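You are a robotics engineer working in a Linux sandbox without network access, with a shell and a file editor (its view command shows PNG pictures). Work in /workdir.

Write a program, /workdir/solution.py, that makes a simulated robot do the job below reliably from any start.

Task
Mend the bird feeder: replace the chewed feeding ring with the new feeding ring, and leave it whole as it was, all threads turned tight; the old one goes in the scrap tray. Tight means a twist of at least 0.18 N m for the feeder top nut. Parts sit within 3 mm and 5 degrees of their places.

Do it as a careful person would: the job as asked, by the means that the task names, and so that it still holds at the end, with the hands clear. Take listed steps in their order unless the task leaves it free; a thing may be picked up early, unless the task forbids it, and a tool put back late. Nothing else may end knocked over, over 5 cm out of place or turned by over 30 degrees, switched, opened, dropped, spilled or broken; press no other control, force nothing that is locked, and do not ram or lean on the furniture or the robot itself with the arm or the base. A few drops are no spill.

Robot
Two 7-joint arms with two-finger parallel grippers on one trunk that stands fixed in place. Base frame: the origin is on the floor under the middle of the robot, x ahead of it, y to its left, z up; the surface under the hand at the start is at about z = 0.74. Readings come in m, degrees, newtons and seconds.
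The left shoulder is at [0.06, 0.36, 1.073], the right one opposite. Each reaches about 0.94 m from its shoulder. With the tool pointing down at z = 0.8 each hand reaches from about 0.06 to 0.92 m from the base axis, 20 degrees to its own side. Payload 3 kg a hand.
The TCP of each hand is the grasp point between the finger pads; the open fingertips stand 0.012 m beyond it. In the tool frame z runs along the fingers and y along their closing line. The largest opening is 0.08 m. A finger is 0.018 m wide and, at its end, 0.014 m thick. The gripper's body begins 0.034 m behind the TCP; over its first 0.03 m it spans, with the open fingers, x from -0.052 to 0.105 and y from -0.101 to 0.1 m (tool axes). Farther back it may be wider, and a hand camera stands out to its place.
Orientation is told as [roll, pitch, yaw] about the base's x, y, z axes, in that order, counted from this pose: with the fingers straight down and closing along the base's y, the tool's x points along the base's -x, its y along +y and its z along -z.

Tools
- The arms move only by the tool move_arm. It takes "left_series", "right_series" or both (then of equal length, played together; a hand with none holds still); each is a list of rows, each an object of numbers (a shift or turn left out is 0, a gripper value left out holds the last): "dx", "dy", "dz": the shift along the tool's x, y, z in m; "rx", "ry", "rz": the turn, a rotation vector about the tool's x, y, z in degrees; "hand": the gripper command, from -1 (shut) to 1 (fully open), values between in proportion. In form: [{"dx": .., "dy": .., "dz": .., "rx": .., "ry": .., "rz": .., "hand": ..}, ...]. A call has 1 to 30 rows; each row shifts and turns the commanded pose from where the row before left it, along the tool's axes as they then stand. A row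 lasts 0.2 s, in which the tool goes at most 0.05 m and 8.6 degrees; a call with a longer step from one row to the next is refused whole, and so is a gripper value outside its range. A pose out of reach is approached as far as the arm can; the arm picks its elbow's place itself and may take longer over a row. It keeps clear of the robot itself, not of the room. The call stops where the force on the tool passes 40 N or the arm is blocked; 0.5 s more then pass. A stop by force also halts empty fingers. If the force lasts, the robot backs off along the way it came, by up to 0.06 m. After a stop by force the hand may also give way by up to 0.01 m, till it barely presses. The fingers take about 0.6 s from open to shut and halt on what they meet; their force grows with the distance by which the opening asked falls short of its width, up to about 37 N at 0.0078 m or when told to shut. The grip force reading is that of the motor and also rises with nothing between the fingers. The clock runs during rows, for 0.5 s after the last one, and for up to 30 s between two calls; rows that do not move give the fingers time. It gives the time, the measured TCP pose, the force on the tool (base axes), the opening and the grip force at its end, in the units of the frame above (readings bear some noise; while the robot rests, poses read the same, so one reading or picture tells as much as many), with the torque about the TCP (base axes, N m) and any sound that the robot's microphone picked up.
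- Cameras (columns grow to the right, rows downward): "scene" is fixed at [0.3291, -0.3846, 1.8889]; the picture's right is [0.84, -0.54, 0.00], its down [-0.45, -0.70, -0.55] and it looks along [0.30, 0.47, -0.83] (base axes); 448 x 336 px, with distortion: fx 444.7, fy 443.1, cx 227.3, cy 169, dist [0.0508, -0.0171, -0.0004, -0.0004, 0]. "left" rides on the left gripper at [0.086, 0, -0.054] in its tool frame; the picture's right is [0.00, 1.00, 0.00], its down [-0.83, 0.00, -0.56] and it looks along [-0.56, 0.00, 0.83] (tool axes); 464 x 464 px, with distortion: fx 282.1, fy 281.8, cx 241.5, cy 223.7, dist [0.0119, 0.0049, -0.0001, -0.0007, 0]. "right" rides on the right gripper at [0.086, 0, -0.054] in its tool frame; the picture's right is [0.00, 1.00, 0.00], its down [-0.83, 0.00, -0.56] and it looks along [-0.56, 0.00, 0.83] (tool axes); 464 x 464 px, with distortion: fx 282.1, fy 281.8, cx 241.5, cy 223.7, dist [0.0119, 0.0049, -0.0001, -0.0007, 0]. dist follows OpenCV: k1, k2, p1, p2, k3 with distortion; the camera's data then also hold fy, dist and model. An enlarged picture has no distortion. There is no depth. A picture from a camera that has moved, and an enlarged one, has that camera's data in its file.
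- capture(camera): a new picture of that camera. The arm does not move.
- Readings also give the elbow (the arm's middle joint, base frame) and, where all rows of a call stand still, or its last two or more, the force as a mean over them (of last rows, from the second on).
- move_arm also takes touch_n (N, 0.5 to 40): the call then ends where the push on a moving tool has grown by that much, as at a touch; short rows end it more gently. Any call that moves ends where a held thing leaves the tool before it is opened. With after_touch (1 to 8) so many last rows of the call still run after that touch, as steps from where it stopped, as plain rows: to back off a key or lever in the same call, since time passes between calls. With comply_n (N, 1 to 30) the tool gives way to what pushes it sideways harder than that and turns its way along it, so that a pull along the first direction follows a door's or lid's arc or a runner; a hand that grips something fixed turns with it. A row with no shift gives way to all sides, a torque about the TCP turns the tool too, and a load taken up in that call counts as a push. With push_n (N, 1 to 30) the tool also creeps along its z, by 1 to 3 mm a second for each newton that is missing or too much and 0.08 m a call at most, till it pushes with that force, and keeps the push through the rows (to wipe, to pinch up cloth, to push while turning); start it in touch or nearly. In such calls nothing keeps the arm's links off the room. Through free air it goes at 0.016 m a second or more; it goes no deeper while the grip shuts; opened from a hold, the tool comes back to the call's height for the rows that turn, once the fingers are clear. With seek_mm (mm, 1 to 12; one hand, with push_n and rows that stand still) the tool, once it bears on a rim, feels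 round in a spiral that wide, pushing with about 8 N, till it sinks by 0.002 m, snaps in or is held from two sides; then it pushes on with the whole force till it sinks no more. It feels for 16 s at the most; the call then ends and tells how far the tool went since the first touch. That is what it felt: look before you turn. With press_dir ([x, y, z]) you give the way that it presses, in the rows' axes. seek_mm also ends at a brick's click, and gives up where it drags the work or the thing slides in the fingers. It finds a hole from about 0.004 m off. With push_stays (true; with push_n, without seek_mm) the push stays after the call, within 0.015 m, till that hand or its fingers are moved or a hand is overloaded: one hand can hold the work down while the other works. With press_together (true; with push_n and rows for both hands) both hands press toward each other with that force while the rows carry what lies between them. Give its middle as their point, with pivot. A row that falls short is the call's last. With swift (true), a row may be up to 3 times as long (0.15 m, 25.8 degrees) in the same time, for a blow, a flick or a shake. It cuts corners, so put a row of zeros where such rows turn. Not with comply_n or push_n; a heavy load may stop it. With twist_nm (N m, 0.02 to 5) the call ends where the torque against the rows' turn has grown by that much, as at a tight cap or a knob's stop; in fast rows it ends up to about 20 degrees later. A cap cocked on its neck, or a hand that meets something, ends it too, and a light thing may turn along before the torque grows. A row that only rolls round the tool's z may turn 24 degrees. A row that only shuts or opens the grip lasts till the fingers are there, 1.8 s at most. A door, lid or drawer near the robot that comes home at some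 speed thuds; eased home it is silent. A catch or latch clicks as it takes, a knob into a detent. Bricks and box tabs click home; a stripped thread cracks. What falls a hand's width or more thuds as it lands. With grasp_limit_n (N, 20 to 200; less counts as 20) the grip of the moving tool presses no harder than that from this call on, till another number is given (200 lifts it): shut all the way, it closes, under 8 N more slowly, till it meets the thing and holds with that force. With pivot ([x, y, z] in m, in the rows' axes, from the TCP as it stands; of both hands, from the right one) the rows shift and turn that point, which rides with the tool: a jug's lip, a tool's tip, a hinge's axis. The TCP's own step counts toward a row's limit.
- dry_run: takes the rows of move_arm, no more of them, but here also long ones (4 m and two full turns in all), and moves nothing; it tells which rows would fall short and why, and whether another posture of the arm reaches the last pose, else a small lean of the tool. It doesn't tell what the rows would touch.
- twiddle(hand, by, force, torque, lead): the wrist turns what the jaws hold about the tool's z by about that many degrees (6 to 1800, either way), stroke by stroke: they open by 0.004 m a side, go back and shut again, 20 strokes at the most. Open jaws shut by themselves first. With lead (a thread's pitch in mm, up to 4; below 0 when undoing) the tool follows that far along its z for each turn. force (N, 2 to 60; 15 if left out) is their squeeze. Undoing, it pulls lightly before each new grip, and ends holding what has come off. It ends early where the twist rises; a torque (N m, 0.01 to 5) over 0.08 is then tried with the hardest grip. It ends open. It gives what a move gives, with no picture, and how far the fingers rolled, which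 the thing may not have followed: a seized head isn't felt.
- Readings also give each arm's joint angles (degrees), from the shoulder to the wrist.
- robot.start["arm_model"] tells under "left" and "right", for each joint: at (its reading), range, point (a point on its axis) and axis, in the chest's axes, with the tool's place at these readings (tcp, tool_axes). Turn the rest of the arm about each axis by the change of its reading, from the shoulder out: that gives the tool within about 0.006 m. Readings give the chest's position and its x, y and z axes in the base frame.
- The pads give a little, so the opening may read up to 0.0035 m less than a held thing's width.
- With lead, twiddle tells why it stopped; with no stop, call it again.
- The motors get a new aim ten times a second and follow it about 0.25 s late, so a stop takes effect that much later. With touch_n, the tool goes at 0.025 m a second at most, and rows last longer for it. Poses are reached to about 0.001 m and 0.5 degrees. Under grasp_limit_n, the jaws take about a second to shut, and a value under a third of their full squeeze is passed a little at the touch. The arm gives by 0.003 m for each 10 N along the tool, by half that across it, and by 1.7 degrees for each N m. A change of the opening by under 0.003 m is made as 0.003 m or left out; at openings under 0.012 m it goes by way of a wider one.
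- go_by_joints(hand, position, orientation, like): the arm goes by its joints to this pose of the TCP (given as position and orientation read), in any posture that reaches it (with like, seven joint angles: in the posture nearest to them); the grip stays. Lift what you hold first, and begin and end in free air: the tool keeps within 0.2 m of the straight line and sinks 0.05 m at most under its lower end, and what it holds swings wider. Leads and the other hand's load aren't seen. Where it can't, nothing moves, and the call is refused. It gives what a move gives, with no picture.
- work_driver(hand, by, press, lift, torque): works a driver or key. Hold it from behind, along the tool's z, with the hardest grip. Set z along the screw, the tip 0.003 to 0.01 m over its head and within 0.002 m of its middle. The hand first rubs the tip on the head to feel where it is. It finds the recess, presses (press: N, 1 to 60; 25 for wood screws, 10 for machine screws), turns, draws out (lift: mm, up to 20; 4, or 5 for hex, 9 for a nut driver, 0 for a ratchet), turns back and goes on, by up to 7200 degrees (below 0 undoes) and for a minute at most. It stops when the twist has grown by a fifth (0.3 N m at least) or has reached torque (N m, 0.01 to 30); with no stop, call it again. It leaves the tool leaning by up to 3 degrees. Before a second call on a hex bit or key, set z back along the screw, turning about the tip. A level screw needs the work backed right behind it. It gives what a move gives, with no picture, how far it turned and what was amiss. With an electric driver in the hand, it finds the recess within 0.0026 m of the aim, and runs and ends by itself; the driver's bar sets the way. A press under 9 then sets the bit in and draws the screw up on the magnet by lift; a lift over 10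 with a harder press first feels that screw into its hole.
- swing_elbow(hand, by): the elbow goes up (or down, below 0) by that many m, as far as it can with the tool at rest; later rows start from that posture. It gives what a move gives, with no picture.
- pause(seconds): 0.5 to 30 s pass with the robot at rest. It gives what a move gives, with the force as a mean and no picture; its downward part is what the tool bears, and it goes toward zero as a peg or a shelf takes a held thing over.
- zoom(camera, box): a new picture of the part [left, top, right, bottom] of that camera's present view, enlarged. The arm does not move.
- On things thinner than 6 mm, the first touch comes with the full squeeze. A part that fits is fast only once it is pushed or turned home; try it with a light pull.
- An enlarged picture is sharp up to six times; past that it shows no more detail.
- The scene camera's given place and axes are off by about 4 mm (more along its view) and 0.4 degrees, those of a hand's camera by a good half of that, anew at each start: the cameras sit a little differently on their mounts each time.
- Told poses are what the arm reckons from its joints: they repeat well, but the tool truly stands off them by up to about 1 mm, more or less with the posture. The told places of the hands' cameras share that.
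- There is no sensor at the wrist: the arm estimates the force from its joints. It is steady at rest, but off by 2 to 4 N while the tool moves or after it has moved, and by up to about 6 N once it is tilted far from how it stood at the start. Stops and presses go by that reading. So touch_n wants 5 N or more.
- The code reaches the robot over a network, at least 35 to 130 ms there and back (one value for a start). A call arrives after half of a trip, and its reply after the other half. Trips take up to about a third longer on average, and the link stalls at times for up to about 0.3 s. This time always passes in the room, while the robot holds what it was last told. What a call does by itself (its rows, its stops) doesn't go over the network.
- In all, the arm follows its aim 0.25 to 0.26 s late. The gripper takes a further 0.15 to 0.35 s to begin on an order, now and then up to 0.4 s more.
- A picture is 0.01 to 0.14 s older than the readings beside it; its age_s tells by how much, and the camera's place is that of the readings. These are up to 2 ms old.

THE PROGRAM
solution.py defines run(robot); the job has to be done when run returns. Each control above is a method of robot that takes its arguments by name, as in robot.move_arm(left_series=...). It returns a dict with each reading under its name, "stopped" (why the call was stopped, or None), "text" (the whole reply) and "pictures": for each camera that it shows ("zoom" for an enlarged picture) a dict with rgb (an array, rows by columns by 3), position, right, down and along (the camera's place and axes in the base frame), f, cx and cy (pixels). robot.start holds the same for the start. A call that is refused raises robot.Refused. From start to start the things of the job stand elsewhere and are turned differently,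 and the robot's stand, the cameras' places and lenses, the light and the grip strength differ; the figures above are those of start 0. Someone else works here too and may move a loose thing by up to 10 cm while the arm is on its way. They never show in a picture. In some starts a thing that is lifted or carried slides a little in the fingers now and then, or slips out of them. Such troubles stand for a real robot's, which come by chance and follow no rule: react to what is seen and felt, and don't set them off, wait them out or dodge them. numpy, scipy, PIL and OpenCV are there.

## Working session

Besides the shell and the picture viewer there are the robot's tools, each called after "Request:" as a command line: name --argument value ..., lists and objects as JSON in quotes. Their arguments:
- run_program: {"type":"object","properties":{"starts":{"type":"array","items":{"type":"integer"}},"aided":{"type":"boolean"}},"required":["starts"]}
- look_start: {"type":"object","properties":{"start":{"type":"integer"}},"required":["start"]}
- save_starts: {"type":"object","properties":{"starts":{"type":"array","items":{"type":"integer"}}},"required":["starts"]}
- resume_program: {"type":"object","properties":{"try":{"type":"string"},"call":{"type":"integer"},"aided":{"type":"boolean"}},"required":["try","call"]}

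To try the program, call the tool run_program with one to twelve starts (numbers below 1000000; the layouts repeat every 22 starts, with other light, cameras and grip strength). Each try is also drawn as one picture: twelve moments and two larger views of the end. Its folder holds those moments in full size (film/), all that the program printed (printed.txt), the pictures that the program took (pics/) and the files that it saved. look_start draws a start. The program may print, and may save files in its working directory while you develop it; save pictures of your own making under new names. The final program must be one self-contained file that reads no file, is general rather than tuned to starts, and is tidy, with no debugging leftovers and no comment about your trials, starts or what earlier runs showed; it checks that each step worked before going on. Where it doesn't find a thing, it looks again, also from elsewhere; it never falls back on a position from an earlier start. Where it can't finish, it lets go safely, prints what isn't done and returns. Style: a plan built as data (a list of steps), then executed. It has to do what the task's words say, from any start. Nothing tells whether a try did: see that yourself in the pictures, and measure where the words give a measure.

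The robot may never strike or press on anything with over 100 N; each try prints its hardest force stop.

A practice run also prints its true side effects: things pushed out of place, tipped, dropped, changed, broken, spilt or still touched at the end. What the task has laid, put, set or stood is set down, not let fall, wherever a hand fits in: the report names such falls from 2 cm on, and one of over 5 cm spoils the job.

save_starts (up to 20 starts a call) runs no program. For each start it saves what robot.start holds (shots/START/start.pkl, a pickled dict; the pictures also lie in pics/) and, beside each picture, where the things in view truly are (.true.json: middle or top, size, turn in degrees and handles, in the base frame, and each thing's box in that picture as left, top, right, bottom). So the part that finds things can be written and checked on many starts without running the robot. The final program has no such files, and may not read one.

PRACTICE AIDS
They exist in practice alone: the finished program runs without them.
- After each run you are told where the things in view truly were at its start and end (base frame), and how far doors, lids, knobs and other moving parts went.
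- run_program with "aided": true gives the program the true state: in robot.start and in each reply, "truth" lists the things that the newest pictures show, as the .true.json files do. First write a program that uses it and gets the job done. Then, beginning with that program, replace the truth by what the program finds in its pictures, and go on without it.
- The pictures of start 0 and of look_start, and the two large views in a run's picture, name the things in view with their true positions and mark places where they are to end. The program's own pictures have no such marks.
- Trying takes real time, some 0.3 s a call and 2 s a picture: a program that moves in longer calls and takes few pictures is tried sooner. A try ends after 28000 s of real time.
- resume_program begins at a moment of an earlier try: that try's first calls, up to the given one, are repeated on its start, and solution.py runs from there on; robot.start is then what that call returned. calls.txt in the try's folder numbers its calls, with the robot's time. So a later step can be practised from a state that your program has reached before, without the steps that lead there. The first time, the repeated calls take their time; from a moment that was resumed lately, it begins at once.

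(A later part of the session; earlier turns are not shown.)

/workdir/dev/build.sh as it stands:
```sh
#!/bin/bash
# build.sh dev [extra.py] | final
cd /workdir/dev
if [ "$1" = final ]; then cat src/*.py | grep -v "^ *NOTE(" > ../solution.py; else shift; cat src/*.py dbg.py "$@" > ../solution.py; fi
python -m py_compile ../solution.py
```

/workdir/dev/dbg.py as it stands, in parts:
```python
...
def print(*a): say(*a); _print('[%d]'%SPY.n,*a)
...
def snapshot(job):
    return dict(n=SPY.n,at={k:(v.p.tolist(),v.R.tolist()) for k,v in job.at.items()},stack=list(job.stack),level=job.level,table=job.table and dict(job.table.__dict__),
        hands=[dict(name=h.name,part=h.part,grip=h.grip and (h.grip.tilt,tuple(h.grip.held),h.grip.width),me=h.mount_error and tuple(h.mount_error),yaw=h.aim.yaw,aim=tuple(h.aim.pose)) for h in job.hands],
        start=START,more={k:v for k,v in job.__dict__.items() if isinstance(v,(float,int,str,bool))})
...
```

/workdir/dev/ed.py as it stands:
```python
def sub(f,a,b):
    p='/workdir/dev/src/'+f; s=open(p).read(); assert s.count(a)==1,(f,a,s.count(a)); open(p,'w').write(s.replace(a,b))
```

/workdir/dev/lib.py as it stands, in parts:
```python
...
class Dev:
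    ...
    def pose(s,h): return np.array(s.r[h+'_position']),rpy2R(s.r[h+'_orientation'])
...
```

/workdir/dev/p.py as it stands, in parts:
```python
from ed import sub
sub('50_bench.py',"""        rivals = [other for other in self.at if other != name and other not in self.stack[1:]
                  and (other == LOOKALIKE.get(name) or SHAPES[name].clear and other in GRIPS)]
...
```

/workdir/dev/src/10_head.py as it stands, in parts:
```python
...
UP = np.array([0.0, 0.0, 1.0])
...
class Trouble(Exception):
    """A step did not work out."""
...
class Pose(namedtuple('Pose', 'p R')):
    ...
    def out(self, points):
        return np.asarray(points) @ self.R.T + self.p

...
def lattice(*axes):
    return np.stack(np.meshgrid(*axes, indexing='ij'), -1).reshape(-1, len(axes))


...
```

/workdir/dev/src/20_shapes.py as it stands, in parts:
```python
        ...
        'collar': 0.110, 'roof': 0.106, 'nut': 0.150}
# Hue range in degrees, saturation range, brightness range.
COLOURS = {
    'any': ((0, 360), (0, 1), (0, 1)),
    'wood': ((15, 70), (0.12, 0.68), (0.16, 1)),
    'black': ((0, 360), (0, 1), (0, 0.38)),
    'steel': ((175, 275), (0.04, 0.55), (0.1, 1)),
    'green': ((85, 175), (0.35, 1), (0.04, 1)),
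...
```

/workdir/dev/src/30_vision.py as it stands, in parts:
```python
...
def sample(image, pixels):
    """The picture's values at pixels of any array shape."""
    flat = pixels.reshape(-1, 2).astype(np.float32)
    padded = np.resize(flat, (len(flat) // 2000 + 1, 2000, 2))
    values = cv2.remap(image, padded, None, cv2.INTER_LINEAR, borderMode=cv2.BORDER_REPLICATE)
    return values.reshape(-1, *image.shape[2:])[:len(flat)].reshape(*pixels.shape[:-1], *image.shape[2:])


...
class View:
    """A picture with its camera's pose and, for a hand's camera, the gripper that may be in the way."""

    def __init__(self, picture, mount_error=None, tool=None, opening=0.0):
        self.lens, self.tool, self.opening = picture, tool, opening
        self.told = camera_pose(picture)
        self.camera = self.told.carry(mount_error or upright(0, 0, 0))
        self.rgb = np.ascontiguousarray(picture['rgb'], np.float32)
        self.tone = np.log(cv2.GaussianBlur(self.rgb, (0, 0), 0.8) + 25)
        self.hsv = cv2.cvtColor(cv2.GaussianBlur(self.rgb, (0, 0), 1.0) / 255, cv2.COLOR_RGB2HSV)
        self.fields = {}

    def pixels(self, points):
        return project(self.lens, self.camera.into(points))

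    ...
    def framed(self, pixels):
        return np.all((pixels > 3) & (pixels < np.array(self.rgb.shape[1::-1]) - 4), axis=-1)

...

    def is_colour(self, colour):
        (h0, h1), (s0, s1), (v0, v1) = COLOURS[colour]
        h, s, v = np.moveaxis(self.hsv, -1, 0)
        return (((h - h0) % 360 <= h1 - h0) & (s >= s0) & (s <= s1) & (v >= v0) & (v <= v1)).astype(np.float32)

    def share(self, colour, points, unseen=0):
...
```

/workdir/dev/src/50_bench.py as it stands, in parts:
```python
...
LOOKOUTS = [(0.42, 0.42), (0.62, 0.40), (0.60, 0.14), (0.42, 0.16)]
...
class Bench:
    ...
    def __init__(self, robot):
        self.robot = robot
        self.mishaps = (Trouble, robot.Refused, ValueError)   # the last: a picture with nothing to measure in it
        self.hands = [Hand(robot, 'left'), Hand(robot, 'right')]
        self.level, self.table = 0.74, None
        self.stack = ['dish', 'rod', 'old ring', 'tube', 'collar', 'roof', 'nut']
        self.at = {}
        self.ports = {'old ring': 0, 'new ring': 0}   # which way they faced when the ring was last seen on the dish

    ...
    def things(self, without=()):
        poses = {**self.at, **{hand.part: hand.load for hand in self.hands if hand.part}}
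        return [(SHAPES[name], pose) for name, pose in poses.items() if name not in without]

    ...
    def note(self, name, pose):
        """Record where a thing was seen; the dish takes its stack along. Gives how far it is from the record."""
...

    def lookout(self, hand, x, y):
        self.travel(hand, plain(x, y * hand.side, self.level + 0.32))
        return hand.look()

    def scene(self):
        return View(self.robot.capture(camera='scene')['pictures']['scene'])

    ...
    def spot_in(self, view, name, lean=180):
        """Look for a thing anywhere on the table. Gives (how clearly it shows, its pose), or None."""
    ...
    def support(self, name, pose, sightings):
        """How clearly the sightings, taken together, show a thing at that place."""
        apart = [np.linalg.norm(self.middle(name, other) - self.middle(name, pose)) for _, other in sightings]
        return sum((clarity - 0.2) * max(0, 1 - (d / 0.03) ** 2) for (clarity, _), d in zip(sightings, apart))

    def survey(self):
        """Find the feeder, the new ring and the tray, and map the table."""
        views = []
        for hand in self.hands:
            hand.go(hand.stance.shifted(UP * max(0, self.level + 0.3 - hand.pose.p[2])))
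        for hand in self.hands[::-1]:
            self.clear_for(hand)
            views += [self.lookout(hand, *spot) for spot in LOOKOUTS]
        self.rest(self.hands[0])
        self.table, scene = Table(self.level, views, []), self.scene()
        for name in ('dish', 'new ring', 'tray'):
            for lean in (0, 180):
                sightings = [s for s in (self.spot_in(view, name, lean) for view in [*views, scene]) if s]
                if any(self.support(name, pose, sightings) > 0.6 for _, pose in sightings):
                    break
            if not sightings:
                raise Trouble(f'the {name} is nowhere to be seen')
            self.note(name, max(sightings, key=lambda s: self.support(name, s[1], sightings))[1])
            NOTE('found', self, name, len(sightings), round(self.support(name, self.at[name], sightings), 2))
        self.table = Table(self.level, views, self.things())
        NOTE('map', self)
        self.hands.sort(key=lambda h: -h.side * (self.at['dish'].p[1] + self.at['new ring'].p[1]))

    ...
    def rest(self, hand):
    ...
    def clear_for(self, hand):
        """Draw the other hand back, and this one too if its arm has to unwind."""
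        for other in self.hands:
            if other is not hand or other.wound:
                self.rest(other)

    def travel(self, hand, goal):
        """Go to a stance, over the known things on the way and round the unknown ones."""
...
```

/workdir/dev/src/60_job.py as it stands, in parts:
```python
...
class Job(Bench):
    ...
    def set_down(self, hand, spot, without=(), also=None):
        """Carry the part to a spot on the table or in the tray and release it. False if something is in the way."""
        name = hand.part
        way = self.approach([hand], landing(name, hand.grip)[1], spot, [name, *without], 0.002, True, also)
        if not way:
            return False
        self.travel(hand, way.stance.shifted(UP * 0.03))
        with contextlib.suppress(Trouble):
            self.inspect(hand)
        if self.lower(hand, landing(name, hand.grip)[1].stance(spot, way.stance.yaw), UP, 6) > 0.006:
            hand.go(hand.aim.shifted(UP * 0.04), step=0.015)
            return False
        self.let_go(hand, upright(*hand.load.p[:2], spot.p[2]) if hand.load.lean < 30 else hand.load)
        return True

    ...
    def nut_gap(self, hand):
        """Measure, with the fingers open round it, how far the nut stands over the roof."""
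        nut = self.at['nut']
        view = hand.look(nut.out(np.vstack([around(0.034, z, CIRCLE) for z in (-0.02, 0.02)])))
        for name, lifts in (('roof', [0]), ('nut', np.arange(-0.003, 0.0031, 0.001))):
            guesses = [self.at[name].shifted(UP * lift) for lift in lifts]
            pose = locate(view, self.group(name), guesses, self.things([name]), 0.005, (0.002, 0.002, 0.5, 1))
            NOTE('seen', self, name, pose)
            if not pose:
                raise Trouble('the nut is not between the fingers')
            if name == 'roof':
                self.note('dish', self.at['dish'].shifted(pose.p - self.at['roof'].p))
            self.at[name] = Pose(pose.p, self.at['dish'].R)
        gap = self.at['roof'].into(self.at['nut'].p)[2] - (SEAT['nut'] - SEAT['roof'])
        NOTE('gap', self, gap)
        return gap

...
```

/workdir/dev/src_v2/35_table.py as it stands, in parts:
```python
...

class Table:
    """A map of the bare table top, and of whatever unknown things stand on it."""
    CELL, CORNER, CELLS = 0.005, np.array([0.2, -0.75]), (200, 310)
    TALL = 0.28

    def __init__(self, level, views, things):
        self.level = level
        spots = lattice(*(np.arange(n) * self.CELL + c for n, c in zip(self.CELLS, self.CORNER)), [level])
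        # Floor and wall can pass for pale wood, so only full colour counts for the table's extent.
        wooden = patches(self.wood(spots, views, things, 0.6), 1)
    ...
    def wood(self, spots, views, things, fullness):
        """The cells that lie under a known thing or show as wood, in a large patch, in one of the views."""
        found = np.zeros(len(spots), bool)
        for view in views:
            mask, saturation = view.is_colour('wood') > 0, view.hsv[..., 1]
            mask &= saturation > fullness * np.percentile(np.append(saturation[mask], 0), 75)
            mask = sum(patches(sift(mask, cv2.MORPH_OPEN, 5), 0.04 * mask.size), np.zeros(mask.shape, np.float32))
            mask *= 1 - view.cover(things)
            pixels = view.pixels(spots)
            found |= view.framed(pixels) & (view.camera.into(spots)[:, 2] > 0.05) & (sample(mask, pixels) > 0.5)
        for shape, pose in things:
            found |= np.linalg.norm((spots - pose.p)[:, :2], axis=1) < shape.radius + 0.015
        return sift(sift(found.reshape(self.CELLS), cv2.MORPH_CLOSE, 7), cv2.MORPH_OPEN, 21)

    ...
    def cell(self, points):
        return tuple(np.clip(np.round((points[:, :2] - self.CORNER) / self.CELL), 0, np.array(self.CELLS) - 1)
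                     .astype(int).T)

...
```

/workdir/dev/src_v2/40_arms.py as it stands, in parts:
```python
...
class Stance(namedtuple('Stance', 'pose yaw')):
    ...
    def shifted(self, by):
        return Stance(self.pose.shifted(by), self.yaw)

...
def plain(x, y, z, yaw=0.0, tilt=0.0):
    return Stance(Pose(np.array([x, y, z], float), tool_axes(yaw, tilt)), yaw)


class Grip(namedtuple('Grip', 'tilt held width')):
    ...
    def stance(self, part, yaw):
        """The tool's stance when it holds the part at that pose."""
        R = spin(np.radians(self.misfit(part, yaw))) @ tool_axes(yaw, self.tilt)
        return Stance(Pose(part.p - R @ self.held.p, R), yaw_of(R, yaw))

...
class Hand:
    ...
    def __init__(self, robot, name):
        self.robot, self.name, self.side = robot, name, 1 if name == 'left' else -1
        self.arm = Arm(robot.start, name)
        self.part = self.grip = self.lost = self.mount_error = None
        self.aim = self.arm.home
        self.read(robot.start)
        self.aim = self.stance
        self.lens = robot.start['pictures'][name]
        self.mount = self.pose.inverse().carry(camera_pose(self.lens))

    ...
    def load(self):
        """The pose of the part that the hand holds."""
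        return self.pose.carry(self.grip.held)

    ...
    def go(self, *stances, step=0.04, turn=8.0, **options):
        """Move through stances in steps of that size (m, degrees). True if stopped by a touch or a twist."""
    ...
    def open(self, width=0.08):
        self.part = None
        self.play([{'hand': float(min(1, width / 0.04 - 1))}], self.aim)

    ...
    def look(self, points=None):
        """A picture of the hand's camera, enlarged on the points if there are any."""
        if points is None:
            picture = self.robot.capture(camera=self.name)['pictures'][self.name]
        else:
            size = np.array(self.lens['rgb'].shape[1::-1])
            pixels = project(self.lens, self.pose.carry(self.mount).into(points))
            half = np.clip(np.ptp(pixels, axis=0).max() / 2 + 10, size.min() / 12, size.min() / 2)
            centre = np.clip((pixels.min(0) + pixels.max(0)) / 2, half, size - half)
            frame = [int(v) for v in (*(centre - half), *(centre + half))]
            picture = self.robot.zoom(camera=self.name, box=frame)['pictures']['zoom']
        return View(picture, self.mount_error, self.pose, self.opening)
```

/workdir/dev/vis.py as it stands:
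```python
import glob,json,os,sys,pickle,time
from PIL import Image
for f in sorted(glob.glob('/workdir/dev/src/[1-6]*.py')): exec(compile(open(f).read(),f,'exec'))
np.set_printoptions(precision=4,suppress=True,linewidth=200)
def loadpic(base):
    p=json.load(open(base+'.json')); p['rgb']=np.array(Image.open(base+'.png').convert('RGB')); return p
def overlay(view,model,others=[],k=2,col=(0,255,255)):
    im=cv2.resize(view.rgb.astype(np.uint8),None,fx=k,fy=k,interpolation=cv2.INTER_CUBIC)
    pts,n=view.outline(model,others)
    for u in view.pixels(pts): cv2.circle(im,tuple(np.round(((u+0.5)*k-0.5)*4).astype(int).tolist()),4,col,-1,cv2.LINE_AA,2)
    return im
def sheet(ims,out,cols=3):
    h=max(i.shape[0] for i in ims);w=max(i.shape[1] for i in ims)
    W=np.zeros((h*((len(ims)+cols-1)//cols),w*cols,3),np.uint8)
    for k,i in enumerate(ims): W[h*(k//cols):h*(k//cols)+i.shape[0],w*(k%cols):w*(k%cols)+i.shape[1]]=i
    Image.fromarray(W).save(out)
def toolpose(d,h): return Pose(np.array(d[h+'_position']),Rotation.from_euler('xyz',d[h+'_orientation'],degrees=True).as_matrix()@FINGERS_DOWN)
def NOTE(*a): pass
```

View /workdir/runs/053_start102/fits0.jpg

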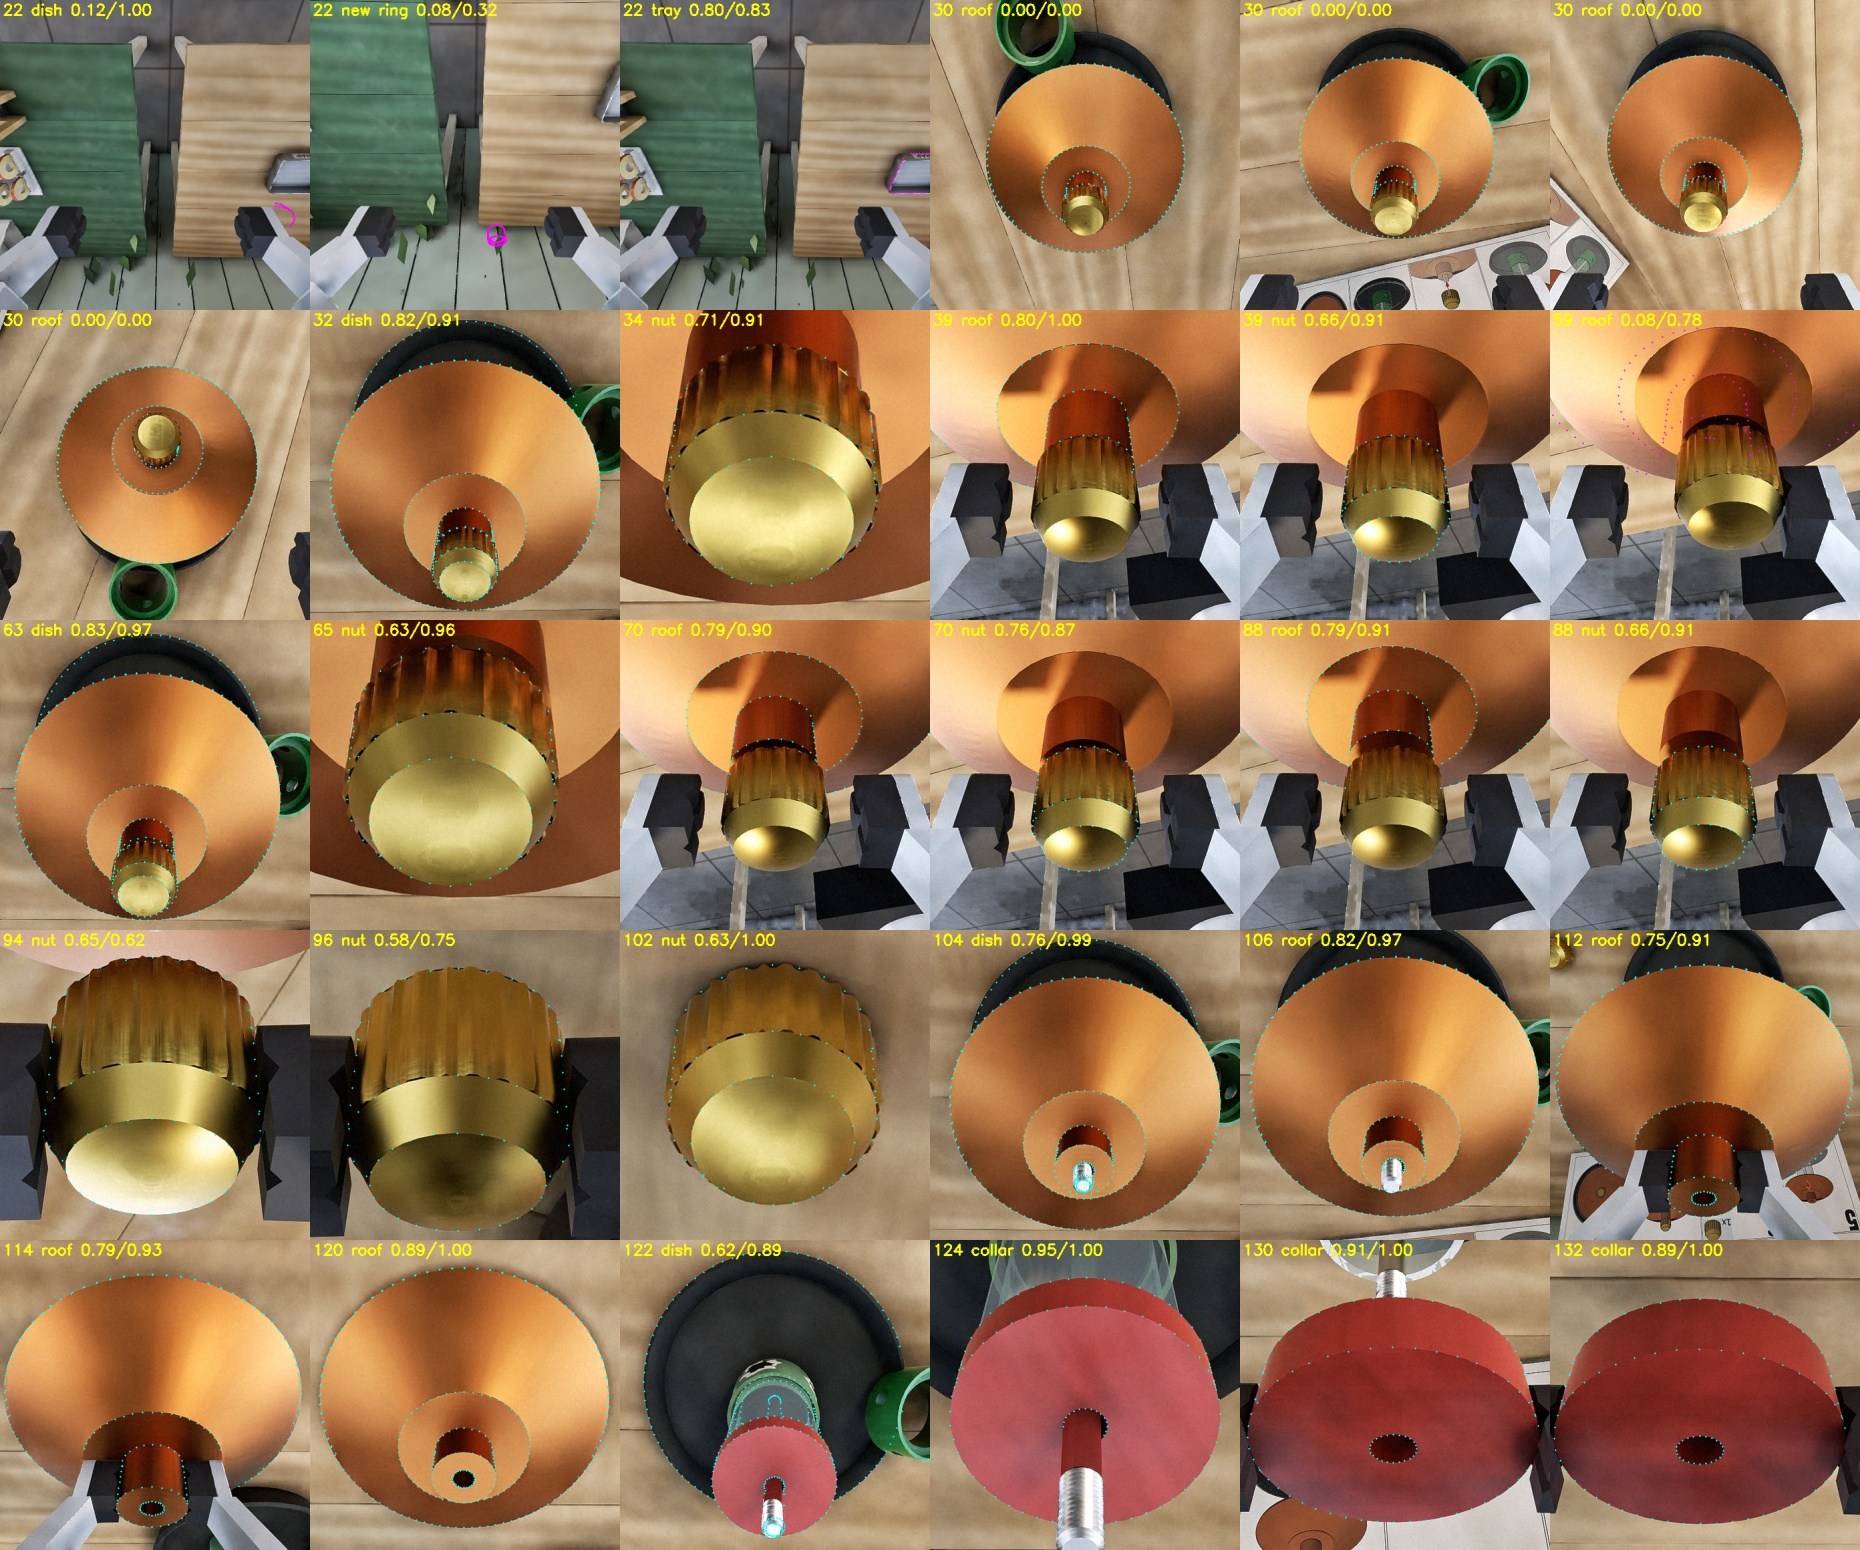

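```bash
cd /workdir/dev; cp -r src src_v3; cat > e15.py <<'EOF'
from ed import sub
sub('20_shapes.py', "# Hue range in degrees", "WOOD = np.array([158, 132, 103])   # the table's colour in a camera that has no cast\n# Hue range in degrees")
sub('30_vision.py', """    def __init__(self, picture, mount_error=None, tool=None, opening=0.0):
        self.lens, self.tool, self.opening = picture, tool, opening
""", """    def __init__(self, picture, mount_error=None, tool=None, opening=0.0, balance=1.0):
        self.lens, self.tool, self.opening, self.balance = picture, tool, opening, balance
""")
sub('30_vision.py', """        self.hsv = cv2.cvtColor(cv2.GaussianBlur(self.rgb, (0, 0), 1.0) / 255, cv2.COLOR_RGB2HSV)
        self.fields = {}
""", """        self.fields, self.masks = {}, {}
""")
sub('30_vision.py', """    def is_colour(self, colour):
        (h0, h1), (s0, s1), (v0, v1) = COLOURS[colour]
        h, s, v = np.moveaxis(self.hsv, -1, 0)
        return (((h - h0) % 360 <= h1 - h0) & (s >= s0) & (s <= s1) & (v >= v0) & (v <= v1)).astype(np.float32)
""", """    def hsv(self, gains):
        smooth = np.minimum(cv2.GaussianBlur(self.rgb, (0, 0), 1.0) * gains / 255, 1)
        return np.moveaxis(cv2.cvtColor(np.float32(smooth), cv2.COLOR_RGB2HSV), -1, 0)

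    def is_colour(self, colour):
        \"\"\"A mask of the pixels of a colour. Wood is too pale to tell without the camera's cast taken out.\"\"\"
        if colour not in self.masks:
            (h0, h1), (s0, s1), (v0, v1) = COLOURS[colour]
            h, s, v = self.hsv(self.balance if colour == 'wood' else 1.0)
            self.masks[colour] = np.float32(((h - h0) % 360 <= h1 - h0) & (s >= s0) & (s <= s1) & (v >= v0) & (v <= v1))
        return self.masks[colour]
""")
sub('35_table.py', """class Table:
""", """def wood_balance(views, level):
    \"\"\"The gains that give the table, the warmest large surface in one camera's views, its plain colour.\"\"\"
    spots = lattice(np.arange(0.45, 0.8, 0.01), np.arange(-0.45, 0.45, 0.01), [level])
    colours = np.vstack([sample(view.rgb, view.pixels(spots))[view.framed(view.pixels(spots))] for view in views]) + 1
    warmth = colours[:, 0] / colours[:, 2]
    return WOOD / np.median(colours[warmth >= np.median(warmth)], axis=0)


class Table:
""")
sub('35_table.py', "view.is_colour('wood') > 0, view.hsv[..., 1]", "view.is_colour('wood') > 0, view.hsv(view.balance)[1]")
sub('40_arms.py', """        self.part = self.grip = self.lost = self.mount_error = None
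""", """        self.part = self.grip = self.lost = self.mount_error = None
        self.balance = 1.0
""")
sub('40_arms.py', "self.pose, self.opening)\n", "self.pose, self.opening, self.balance)\n")
sub('50_bench.py', """        self.level, self.table = 0.74, None
""", """        self.level, self.table, self.overviews = 0.74, None, []
""")
sub('50_bench.py', """    def lookout(self, hand, x, y):
        self.travel(hand, plain(x, y * hand.side, self.level + 0.32))
""", """    def lookout(self, hand, x, y, rise=0.0):
        self.travel(hand, plain(x, y * hand.side, self.level + 0.32 + rise))
""")
sub('50_bench.py', '''    def survey(self):
        """Find the feeder, the new ring and the tray, and map the table."""
        views = []
        for hand in self.hands:
            hand.go(hand.stance.shifted(UP * max(0, self.level + 0.3 - hand.pose.p[2])))
        for hand in self.hands[::-1]:
            self.clear_for(hand)
            views += [self.lookout(hand, *spot) for spot in LOOKOUTS]
        self.rest(self.hands[0])
        self.table, scene = Table(self.level, views, []), self.scene()
''', '''    def look_round(self):
        """Add the views from all the lookouts to the overviews; each round looks from higher up."""
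        rise = 0.004 * len(self.overviews)
        for hand in self.hands:
            hand.go(hand.stance.shifted(UP * max(0, self.level + 0.3 - hand.pose.p[2])))
        for hand in self.hands[::-1]:
            self.clear_for(hand)
            views = [self.lookout(hand, x, y, rise) for x, y in LOOKOUTS]
            hand.balance = wood_balance(views, self.level)
            for view in views:
                view.balance = hand.balance
            self.overviews += views
        self.rest(self.hands[0])

    def survey(self):
        """Find the feeder, the new ring and the tray, and map the table."""
        self.look_round()
        self.table, self.at, views = Table(self.level, self.overviews, []), {}, [*self.overviews, self.scene()]
''')
sub('50_bench.py', """                sightings = [s for s in (self.spot_in(view, name, lean) for view in [*views, scene]) if s]
                if any(self.support(name, pose, sightings) > 0.6 for _, pose in sightings):
                    break
            if not sightings:
                raise Trouble(f'the {name} is nowhere to be seen')
""", """                sightings = [s for s in (self.spot_in(view, name, lean) for view in views) if s]
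                if any(self.support(name, pose, sightings) > 0.7 for _, pose in sightings):
                    break
            else:
                if not sightings or len(views) < 20:   # a faint sighting counts only after more rounds
                    raise Trouble(f'the {name} does not show clearly')
""")
sub('50_bench.py', "self.table = Table(self.level, views, self.things())", "self.table = Table(self.level, self.overviews, self.things())")
sub('60_job.py', "guesses, self.things([name]), 0.005, (0.002, 0.002, 0.5, 1))", "guesses, self.things([name]), radius, (0.002, 0.002, 0.5, 1))")
sub('60_job.py', "for name, lifts in (('roof', [0]), ('nut', np.arange(-0.003, 0.0031, 0.001))):", "for name, radius, lifts in (('roof', 0.008, [0]), ('nut', 0.005, np.arange(-0.003, 0.0031, 0.001))):")
sub('60_job.py', "way.stance.yaw), UP, 6) > 0.006:", "way.stance.yaw), UP, 6) > 0.009:")
EOF
python e15.py; grep -n "hsv" src/*.py mkres.py dbg.py; cat mkres.py
cat > t20.py <<'EOF'
"""survey on saved pictures, all starts"""
import re
from vis import *
seen=pickle.load(open('surveys.pkl','rb'))
def truth_of(n):
    T={}
    for f in glob.glob(f'/workdir/shots/{n%22}/pics/*.true.json'):
        j=json.load(open(f)); 
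        for t in (j if isinstance(j,list) else j.get('things',j)): T[t['name']]=t
    return T
class B(Bench):
    def __init__(s): s.level=0.74; s.table=None; s.hands=[]; s.at={}; s.stack=['dish', 'rod', 'old ring', 'tube', 'collar', 'roof', 'nut']
k,m=map(int,sys.argv[1:3]); maps={}
for n,(d,fs) in sorted(seen.items(),reverse=True)[k::m]:
    T=truth_of(n); views=[View(loadpic(f[:-5])) for f in fs]; bal=[]
    for vs in (views[:4],views[4:8]):
        g=wood_balance(vs,0.74); bal.append(np.round(g,2))
        for v in vs: v.balance=g
    b=B(); b.table=Table(0.74,views[:8],[]); out=[str(n)]
    for name,tn in (('dish','bird feeder dish'),('new ring','new feeding ring'),('tray','scrap tray')):
        c=np.array(T[tn]['centre'])
        for lean in (0,180):
            S=[s for s in (b.spot_in(v,name,lean) for v in views) if s]
            if any(b.support(name,p,S)>0.7 for _,p in S): break
        if not S: out.append(name+' NONE'); continue
        p=max(S,key=lambda s:b.support(name,s[1],S))[1]; b.note(name,p)
        false=[round(b.support(name,s[1],S),2) for s in S if np.linalg.norm((s[1].p-c)[:2])>0.025]
        out.append(f'{name} {np.linalg.norm((p.p-c)[:2]*1000):.0f} {b.support(name,p,S):.2f} f {max(false+[0])}')
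    t=Table(0.74,views[:8],b.things()); im=np.zeros((*t.CELLS,3),np.uint8); im[t.to_edge>0]=(200,160,90); im[t.to_unknown==0]=(255,0,0)
    for s,p in b.things(): cv2.circle(im,tuple(int(v[0]) for v in t.cell(p.p[None])[::-1]),int(s.radius/t.CELL),(255,255,255))
    maps[n]=np.ascontiguousarray(im[::-1,::-1])
    print(' | '.join(out),*bal,flush=True)
    pickle.dump(maps,open(f'maps{k}.pkl','wb'))
EOF
(OMP_NUM_THREADS=1 python t20.py 0 2 > a.txt 2>&1 &) ; OMP_NUM_THREADS=1 timeout 560 python t20.py 1 2 > b.txt 2>&1; cat a.txt b.txt
```

```text
src/30_vision.py:72:    def hsv(self, gains):
src/30_vision.py:80:            h, s, v = self.hsv(self.balance if colour == 'wood' else 1.0)
src/35_table.py:48:            mask, saturation = view.is_colour('wood') > 0, view.hsv(view.balance)[1]
"""mkres.py TRY 'step title' [last title] -> res.py (dev harness to resume at a step)"""
import sys,pickle,zlib,base64,re,glob
import numpy as np
t,title=sys.argv[1:3]; last=sys.argv[3] if len(sys.argv)>3 else None
snaps=pickle.load(open(f'/workdir/runs/{t}/snaps.pkl','rb'))
title=[k for k in snaps if title in k][0]; s=snaps[title]
if 'start' not in s:
    st=pickle.load(open('/workdir/shots/%s/start.pkl'%re.search(r'start(\d+)',t).group(1),'rb')); st.pop('truth',None)
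    for p in st['pictures'].values(): p['rgb']=np.zeros_like(p['rgb'])
    s['start']=st
blob=base64.b85encode(zlib.compress(pickle.dumps(s))).decode()
open('res.py','w').write(f'''
import zlib,base64
S=pickle.loads(zlib.decompress(base64.b85decode({blob!r})))
_Job=Job
def restore(robot):
    now=robot.start; robot.start=S['start']; job=_Job(robot); robot.n=S['n']
    job.at={{k:Pose(np.array(p),np.array(R)) for k,(p,R) in S['at'].items()}}; job.stack=S['stack']; job.level=S['level']
    job.table=Table.__new__(Table); job.table.__dict__.update(S['table'])
    job.__dict__.update(S.get('more',{{}}))
    job.hands=[next(h for h in job.hands if h.name==d['name']) for d in S['hands']]
    for h,d in zip(job.hands,S['hands']):
        h.part=d['part']; h.grip=d['grip'] and Grip(d['grip'][0],Pose(*d['grip'][1]),d['grip'][2]); h.mount_error=d['me'] and Pose(*d['me'])
        h.aim=Stance(h.pose,d['yaw']); h.read(now); h.aim=Stance(Pose(*d['aim']),d['yaw']) if 'aim' in d else h.stance
    return job
_k=[i for i,p in enumerate(PLAN) if p[0]=={title!r}][0]
_l=[i for i,p in enumerate(PLAN) if {last!r} and {last!r} in p[0]]
PLAN[:]=PLAN[_k:(_l[0]+1 if _l else None)]
class _Maker:
    def __call__(s,robot): return restore(robot)
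    def __getattr__(s,k): return getattr(_Job,k)
Job=_Maker()
''')
print('resume',t,'call',s['n'],title)
109 | dish 3 3.41 f 0 | new ring 2 2.80 f 0 | tray 5 2.30 f 0 [0.8  0.77 0.75] [0.96 0.97 0.96]
107 | dish 3 2.42 f 0 | new ring 1 2.25 f 0 | tray 4 3.29 f 0 [1.09 1.03 0.94] [0.8  0.83 0.79]
105 | dish 3 2.97 f 0 | new ring 4 2.30 f 0 | tray 6 2.37 f 0 [1.12 1.1  1.06] [1.18 1.18 1.15]
103 | dish 1 2.73 f 0 | new ring 1 3.06 f 0 | tray 3 3.15 f 0 [0.79 0.75 0.74] [1.08 1.05 1.06]
101 | dish 4 2.72 f 0.27 | new ring 4 2.91 f 0.13 | tray 1 2.76 f 0 [1.17 1.17 1.23] [1.18 1.2  1.31]
99 | dish 4 3.21 f 0 | new ring 5 2.90 f 0 | tray 4 2.42 f 0 [1.08 1.04 1.01] [1.22 1.2  1.19]
97 | dish 70 2.89 f 2.89 | new ring 145 1.92 f 1.92 | tray 3 3.02 f 0 [1.02 0.97 0.94] [1.14 1.19 1.22]
95 | dish 1 2.71 f 0 | new ring 2 2.55 f 0 | tray 3 2.61 f 0 [1.   0.94 0.9 ] [1.   0.93 0.91]
93 | dish 3 1.28 f 0.22 | new ring 1 1.13 f 0 | tray 5 3.21 f 0 [0.97 0.99 0.99] [1.17 1.25 1.31]
91 | dish 1 3.74 f 0 | new ring 3 2.73 f 0.16 | tray 6 2.40 f 0 [0.9  0.8  0.74] [0.93 0.87 0.81]
89 | dish 2 1.97 f 0 | new ring 2 2.82 f 0.14 | tray 1 2.45 f 0 [1.09 1.05 1.04] [1.12 1.14 1.13]
87 | dish 2 3.42 f 0.29 | new ring 1 2.96 f 0 | tray 2 1.99 f 0 [0.87 0.84 0.83] [1.18 1.2  1.22]
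85 | dish 2 2.44 f 0 | new ring 2 2.18 f 0 | tray 3 3.88 f 0 [0.87 0.86 0.81] [0.96 0.9  0.84]
83 | dish 1 3.03 f 0 | new ring 4 2.86 f 0 | tray 5 3.04 f 0 [0.92 0.87 0.87] [1.1  1.12 1.13]
81 | dish 3 2.39 f 0 | new ring 4 2.31 f 0 | tray 8 2.55 f 0 [0.91 0.89 0.9 ] [1.14 1.19 1.26]
78 | dish 2 3.80 f 0.25 | new ring 3 3.37 f 0 | tray 5 2.94 f 0 [1.1  1.06 0.98] [1.15 1.15 1.09]
76 | dish 3 2.75 f 0.25 | new ring 1 2.34 f 0 | tray 7 3.04 f 0 [1.06 1.05 1.06] [1.08 1.07 1.09]
73 | dish 1 2.54 f 0 | new ring 2 2.55 f 0 | tray 3 2.59 f 0 [0.93 0.88 0.88] [1.1  1.21 1.34]
69 | dish 6 3.27 f 0.17 | new ring 7 2.76 f 0 | tray 5 2.40 f 0 [1.   1.07 1.19] [0.97 1.02 1.11]
67 | dish 1 2.38 f 0 | new ring 1 3.23 f 0 | tray 2 3.93 f 0 [0.96 0.96 0.98] [1.24 1.24 1.24]
62 | dish 1 3.05 f 0 | new ring 4 2.62 f 0 | tray 5 2.53 f 0 [0.99 0.97 0.93] [0.97 0.97 0.95]
57 | dish 1 3.43 f 0 | new ring 1 2.31 f 0 | tray 2 2.59 f 0 [1.33 1.27 1.19] [1.27 1.27 1.18]
53 | dish 44 3.12 f 3.12 | new ring 88 1.56 f 1.56 | tray 6 2.85 f 0 [0.91 0.83 0.72] [0.89 0.88 0.82]
50 | dish 1 2.53 f 0 | new ring 1 2.75 f 0.22 | tray 3 2.64 f 0 [1.12 1.14 1.16] [1.03 1.13 1.21]
48 | dish 2 1.98 f 0.77 | new ring 9 1.01 f 0 | tray 2 2.92 f 0 [1.02 1.02 1.01] [1.01 1.05 1.12]
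46 | dish 1 2.38 f 0.27 | new ring 1 2.55 f 0 | tray 2 3.18 f 0 [0.83 0.79 0.73] [0.95 0.97 0.97]
44 | dish 2 2.88 f 0.37 | new ring 6 1.54 f 0 | tray 5 2.52 f 0 [1.04 1.08 1.1 ] [1.1  1.14 1.17]
37 | dish 3 2.81 f 0 | new ring 2 2.86 f 0 | tray 4 2.67 f 0 [0.97 0.94 0.92] [1.07 1.07 1.05]
34 | dish 2 3.86 f 0 | new ring 3 3.35 f 0 | tray 3 2.53 f 0 [1.07 1.02 0.98] [0.98 0.91 0.89]
31 | dish 82 2.83 f 2.83 | new ring 182 1.21 f 1.21 | tray 3 2.55 f 0 [1.04 0.99 0.95] [1.19 1.15 1.11]
29 | dish 1 2.68 f 0 | new ring 1 2.56 f 0 | tray 4 2.52 f 0 [0.86 0.81 0.79] [0.92 0.96 1.01]
27 | dish 5 1.77 f 0.13 | new ring 5 1.53 f 0.16 | tray 4 3.35 f 0 [1.21 1.16 1.11] [1.02 1.06 1.06]
25 | dish 3 3.31 f 0 | new ring 2 2.53 f 0.89 | tray 11 3.21 f 0 [0.86 0.86 0.84] [0.84 0.86 0.85]
23 | dish 2 1.67 f 0.18 | new ring 3 3.14 f 0 | tray 3 3.03 f 0 [1.03 1.06 1.12] [1.18 1.31 1.43]
108 | dish 4 3.05 f 0.51 | new ring 3 2.95 f 0.15 | tray 3 3.42 f 0 [0.66 0.61 0.55] [0.89 0.83 0.76]
106 | dish 4 3.34 f 0 | new ring 3 2.85 f 0 | tray 6 3.01 f 0 [0.95 0.95 0.97] [0.97 1.02 1.09]
104 | dish 3 2.98 f 0 | new ring 3 2.33 f 0 | tray 2 3.29 f 0 [0.96 0.91 0.87] [1.03 1.02 1.02]
102 | dish 13 2.09 f 0.38 | new ring 23 1.29 f 1.21 | tray 3 3.05 f 0 [0.9  0.87 0.85] [0.94 0.96 1.  ]
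100 | dish 4 3.06 f 1.31 | new ring 4 3.27 f 0 | tray 7 2.39 f 0 [1.08 0.9  0.76] [0.94 0.92 0.88]
98 | dish 5 2.93 f 0 | new ring 7 2.71 f 0.32 | tray 2 2.62 f 0 [1.05 1.07 1.11] [1.   1.02 1.04]
96 | dish 2 2.79 f 0 | new ring 1 3.03 f 0 | tray 5 3.08 f 0 [0.85 0.82 0.78] [1.02 1.   0.94]
94 | dish 2 2.50 f 0 | new ring 2 3.01 f 0.2 | tray 5 2.64 f 0 [1.13 1.05 1.  ] [1.16 1.18 1.2 ]
92 | dish 4 1.51 f 0.4 | new ring 11 0.72 f 0 | tray 3 2.56 f 0 [1.1  1.09 1.03] [1.09 1.12 1.1 ]
90 | dish 4 2.32 f 0 | new ring 3 2.63 f 0 | tray 1 3.22 f 0 [0.82 0.76 0.78] [1.04 1.05 1.14]
88 | dish 1 2.95 f 0.27 | new ring 2 1.74 f 0 | tray 2 3.13 f 0 [1.05 1.08 1.1 ] [1.22 1.32 1.39]
86 | dish 1 3.42 f 0 | new ring 3 3.01 f 0 | tray 3 3.39 f 0 [0.84 0.82 0.79] [0.84 0.88 0.87]
84 | dish 2 3.22 f 0 | new ring 2 2.74 f 0 | tray 4 2.63 f 0 [0.87 0.81 0.74] [0.81 0.81 0.78]
82 | dish 1 2.79 f 0 | new ring 5 2.29 f 0 | tray 4 2.68 f 0 [0.96 0.92 0.88] [1.14 1.12 1.08]
79 | dish 2 3.02 f 0.13 | new ring 1 2.58 f 0.29 | tray 3 2.67 f 0 [1.04 1.   1.01] [1.06 1.03 1.04]
77 | dish 3 3.32 f 0 | new ring 1 2.44 f 0 | tray 2 2.92 f 1.47 [0.86 0.86 0.83] [1.01 1.09 1.12]
74 | dish 5 2.74 f 0 | new ring 6 2.51 f 0 | tray 2 3.78 f 0 [0.92 0.9  0.83] [1.05 1.   0.97]
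72 | dish 4 2.44 f 0 | new ring 2 2.39 f 0.16 | tray 4 2.72 f 0 [1.05 1.02 0.98] [1.01 1.02 1.02]
68 | dish 1 3.11 f 0 | new ring 3 2.31 f 0 | tray 2 3.24 f 0 [0.77 0.75 0.72] [0.9  0.95 1.02]
66 | dish 3 2.47 f 0.2 | new ring 3 1.70 f 0 | tray 3 2.22 f 0 [1.03 0.95 0.89] [0.85 0.78 0.73]
58 | dish 19 2.11 f 0 | new ring 38 1.46 f 1.46 | tray 1 3.20 f 0 [0.78 0.69 0.6 ] [0.91 0.84 0.75]
54 | dish 6 2.72 f 0 | new ring 5 3.03 f 0 | tray 4 1.78 f 0 [1.05 1.03 1.08] [1.02 1.01 1.04]
51 | dish 3 2.67 f 0 | new ring 2 2.63 f 0 | tray 1 2.76 f 0 [0.92 0.91 0.87] [0.97 1.01 1.03]
49 | dish 2 2.43 f 0.31 | new ring 7 1.27 f 0 | tray 2 3.91 f 0 [1.01 0.98 0.95] [1.01 1.1  1.15]
47 | dish 3 3.66 f 0 | new ring 5 2.92 f 0 | tray 4 3.41 f 0 [0.88 0.87 0.85] [0.93 0.93 0.88]
45 | dish 2 2.04 f 0 | new ring 2 3.00 f 0.15 | tray 3 3.39 f 0 [0.95 0.91 0.86] [0.94 0.93 0.89]
38 | dish 4 2.21 f 0 | new ring 5 2.11 f 0 | tray 4 3.01 f 0 [1.01 1.02 1.09] [1.07 1.11 1.16]
36 | dish 3 2.13 f 0.26 | new ring 6 0.96 f 0 | tray 3 3.23 f 0 [0.97 0.99 0.97] [1.02 1.05 1.04]
33 | dish 3 3.13 f 0 | new ring 4 2.94 f 0.15 | tray 2 3.13 f 0 [1.   0.96 0.92] [1.08 1.12 1.16]
30 | dish 4 2.72 f 0 | new ring 5 2.36 f 0 | tray 5 3.57 f 0 [0.9  0.89 0.94] [1.   0.97 0.96]
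28 | dish 5 2.45 f 0 | new ring 3 2.40 f 0.19 | tray 3 2.84 f 0 [1.07 1.09 1.12] [1.03 1.11 1.19]
26 | dish 3 2.20 f 0.91 | new ring 10 0.90 f 0 | tray 2 2.47 f 0 [1.08 1.07 1.06] [1.1  1.15 1.2 ]
24 | dish 3 2.51 f 0.29 | new ring 2 2.61 f 0 | tray 3 2.71 f 0 [0.91 0.86 0.85] [0.98 0.96 0.99]
22 | dish 1 2.82 f 0.51 | new ring 1 1.88 f 0 | tray 5 1.91 f 0 [1.   1.02 1.04] [1.17 1.19 1.21]
20 | dish 2 2.65 f 0 | new ring 4 2.90 f 0 | tray 7 3.43 f 0 [0.89 0.87 0.84] [1.1  1.1  1.08]
```

```bash
cd /workdir/dev; cat > t21.py <<'EOF'
from vis import *
M={**pickle.load(open('maps0.pkl','rb')),**pickle.load(open('maps1.pkl','rb'))}
ims=[]
for n in sorted(M,key=lambda n:(n%22,n)):
    im=cv2.resize(M[n],None,fx=0.62,fy=0.62,interpolation=cv2.INTER_AREA); cv2.putText(im,'%d/%d'%(n%22,n),(2,14),0,0.5,(0,255,255),1); ims.append(im)
sheet(ims,'m.png',9); print(len(ims))
EOF
python t21.py; pkill -f t20.py; sed -i "s/me=h.mount_error and tuple(h.mount_error),/me=h.mount_error and tuple(h.mount_error),bal=h.balance,/" dbg.py; sed -i "s/h.part=d\['part'\];/h.balance=d.get('bal',1.0); h.part=d['part'];/" mkres.py; ./build.sh dev
```

```text
70
```

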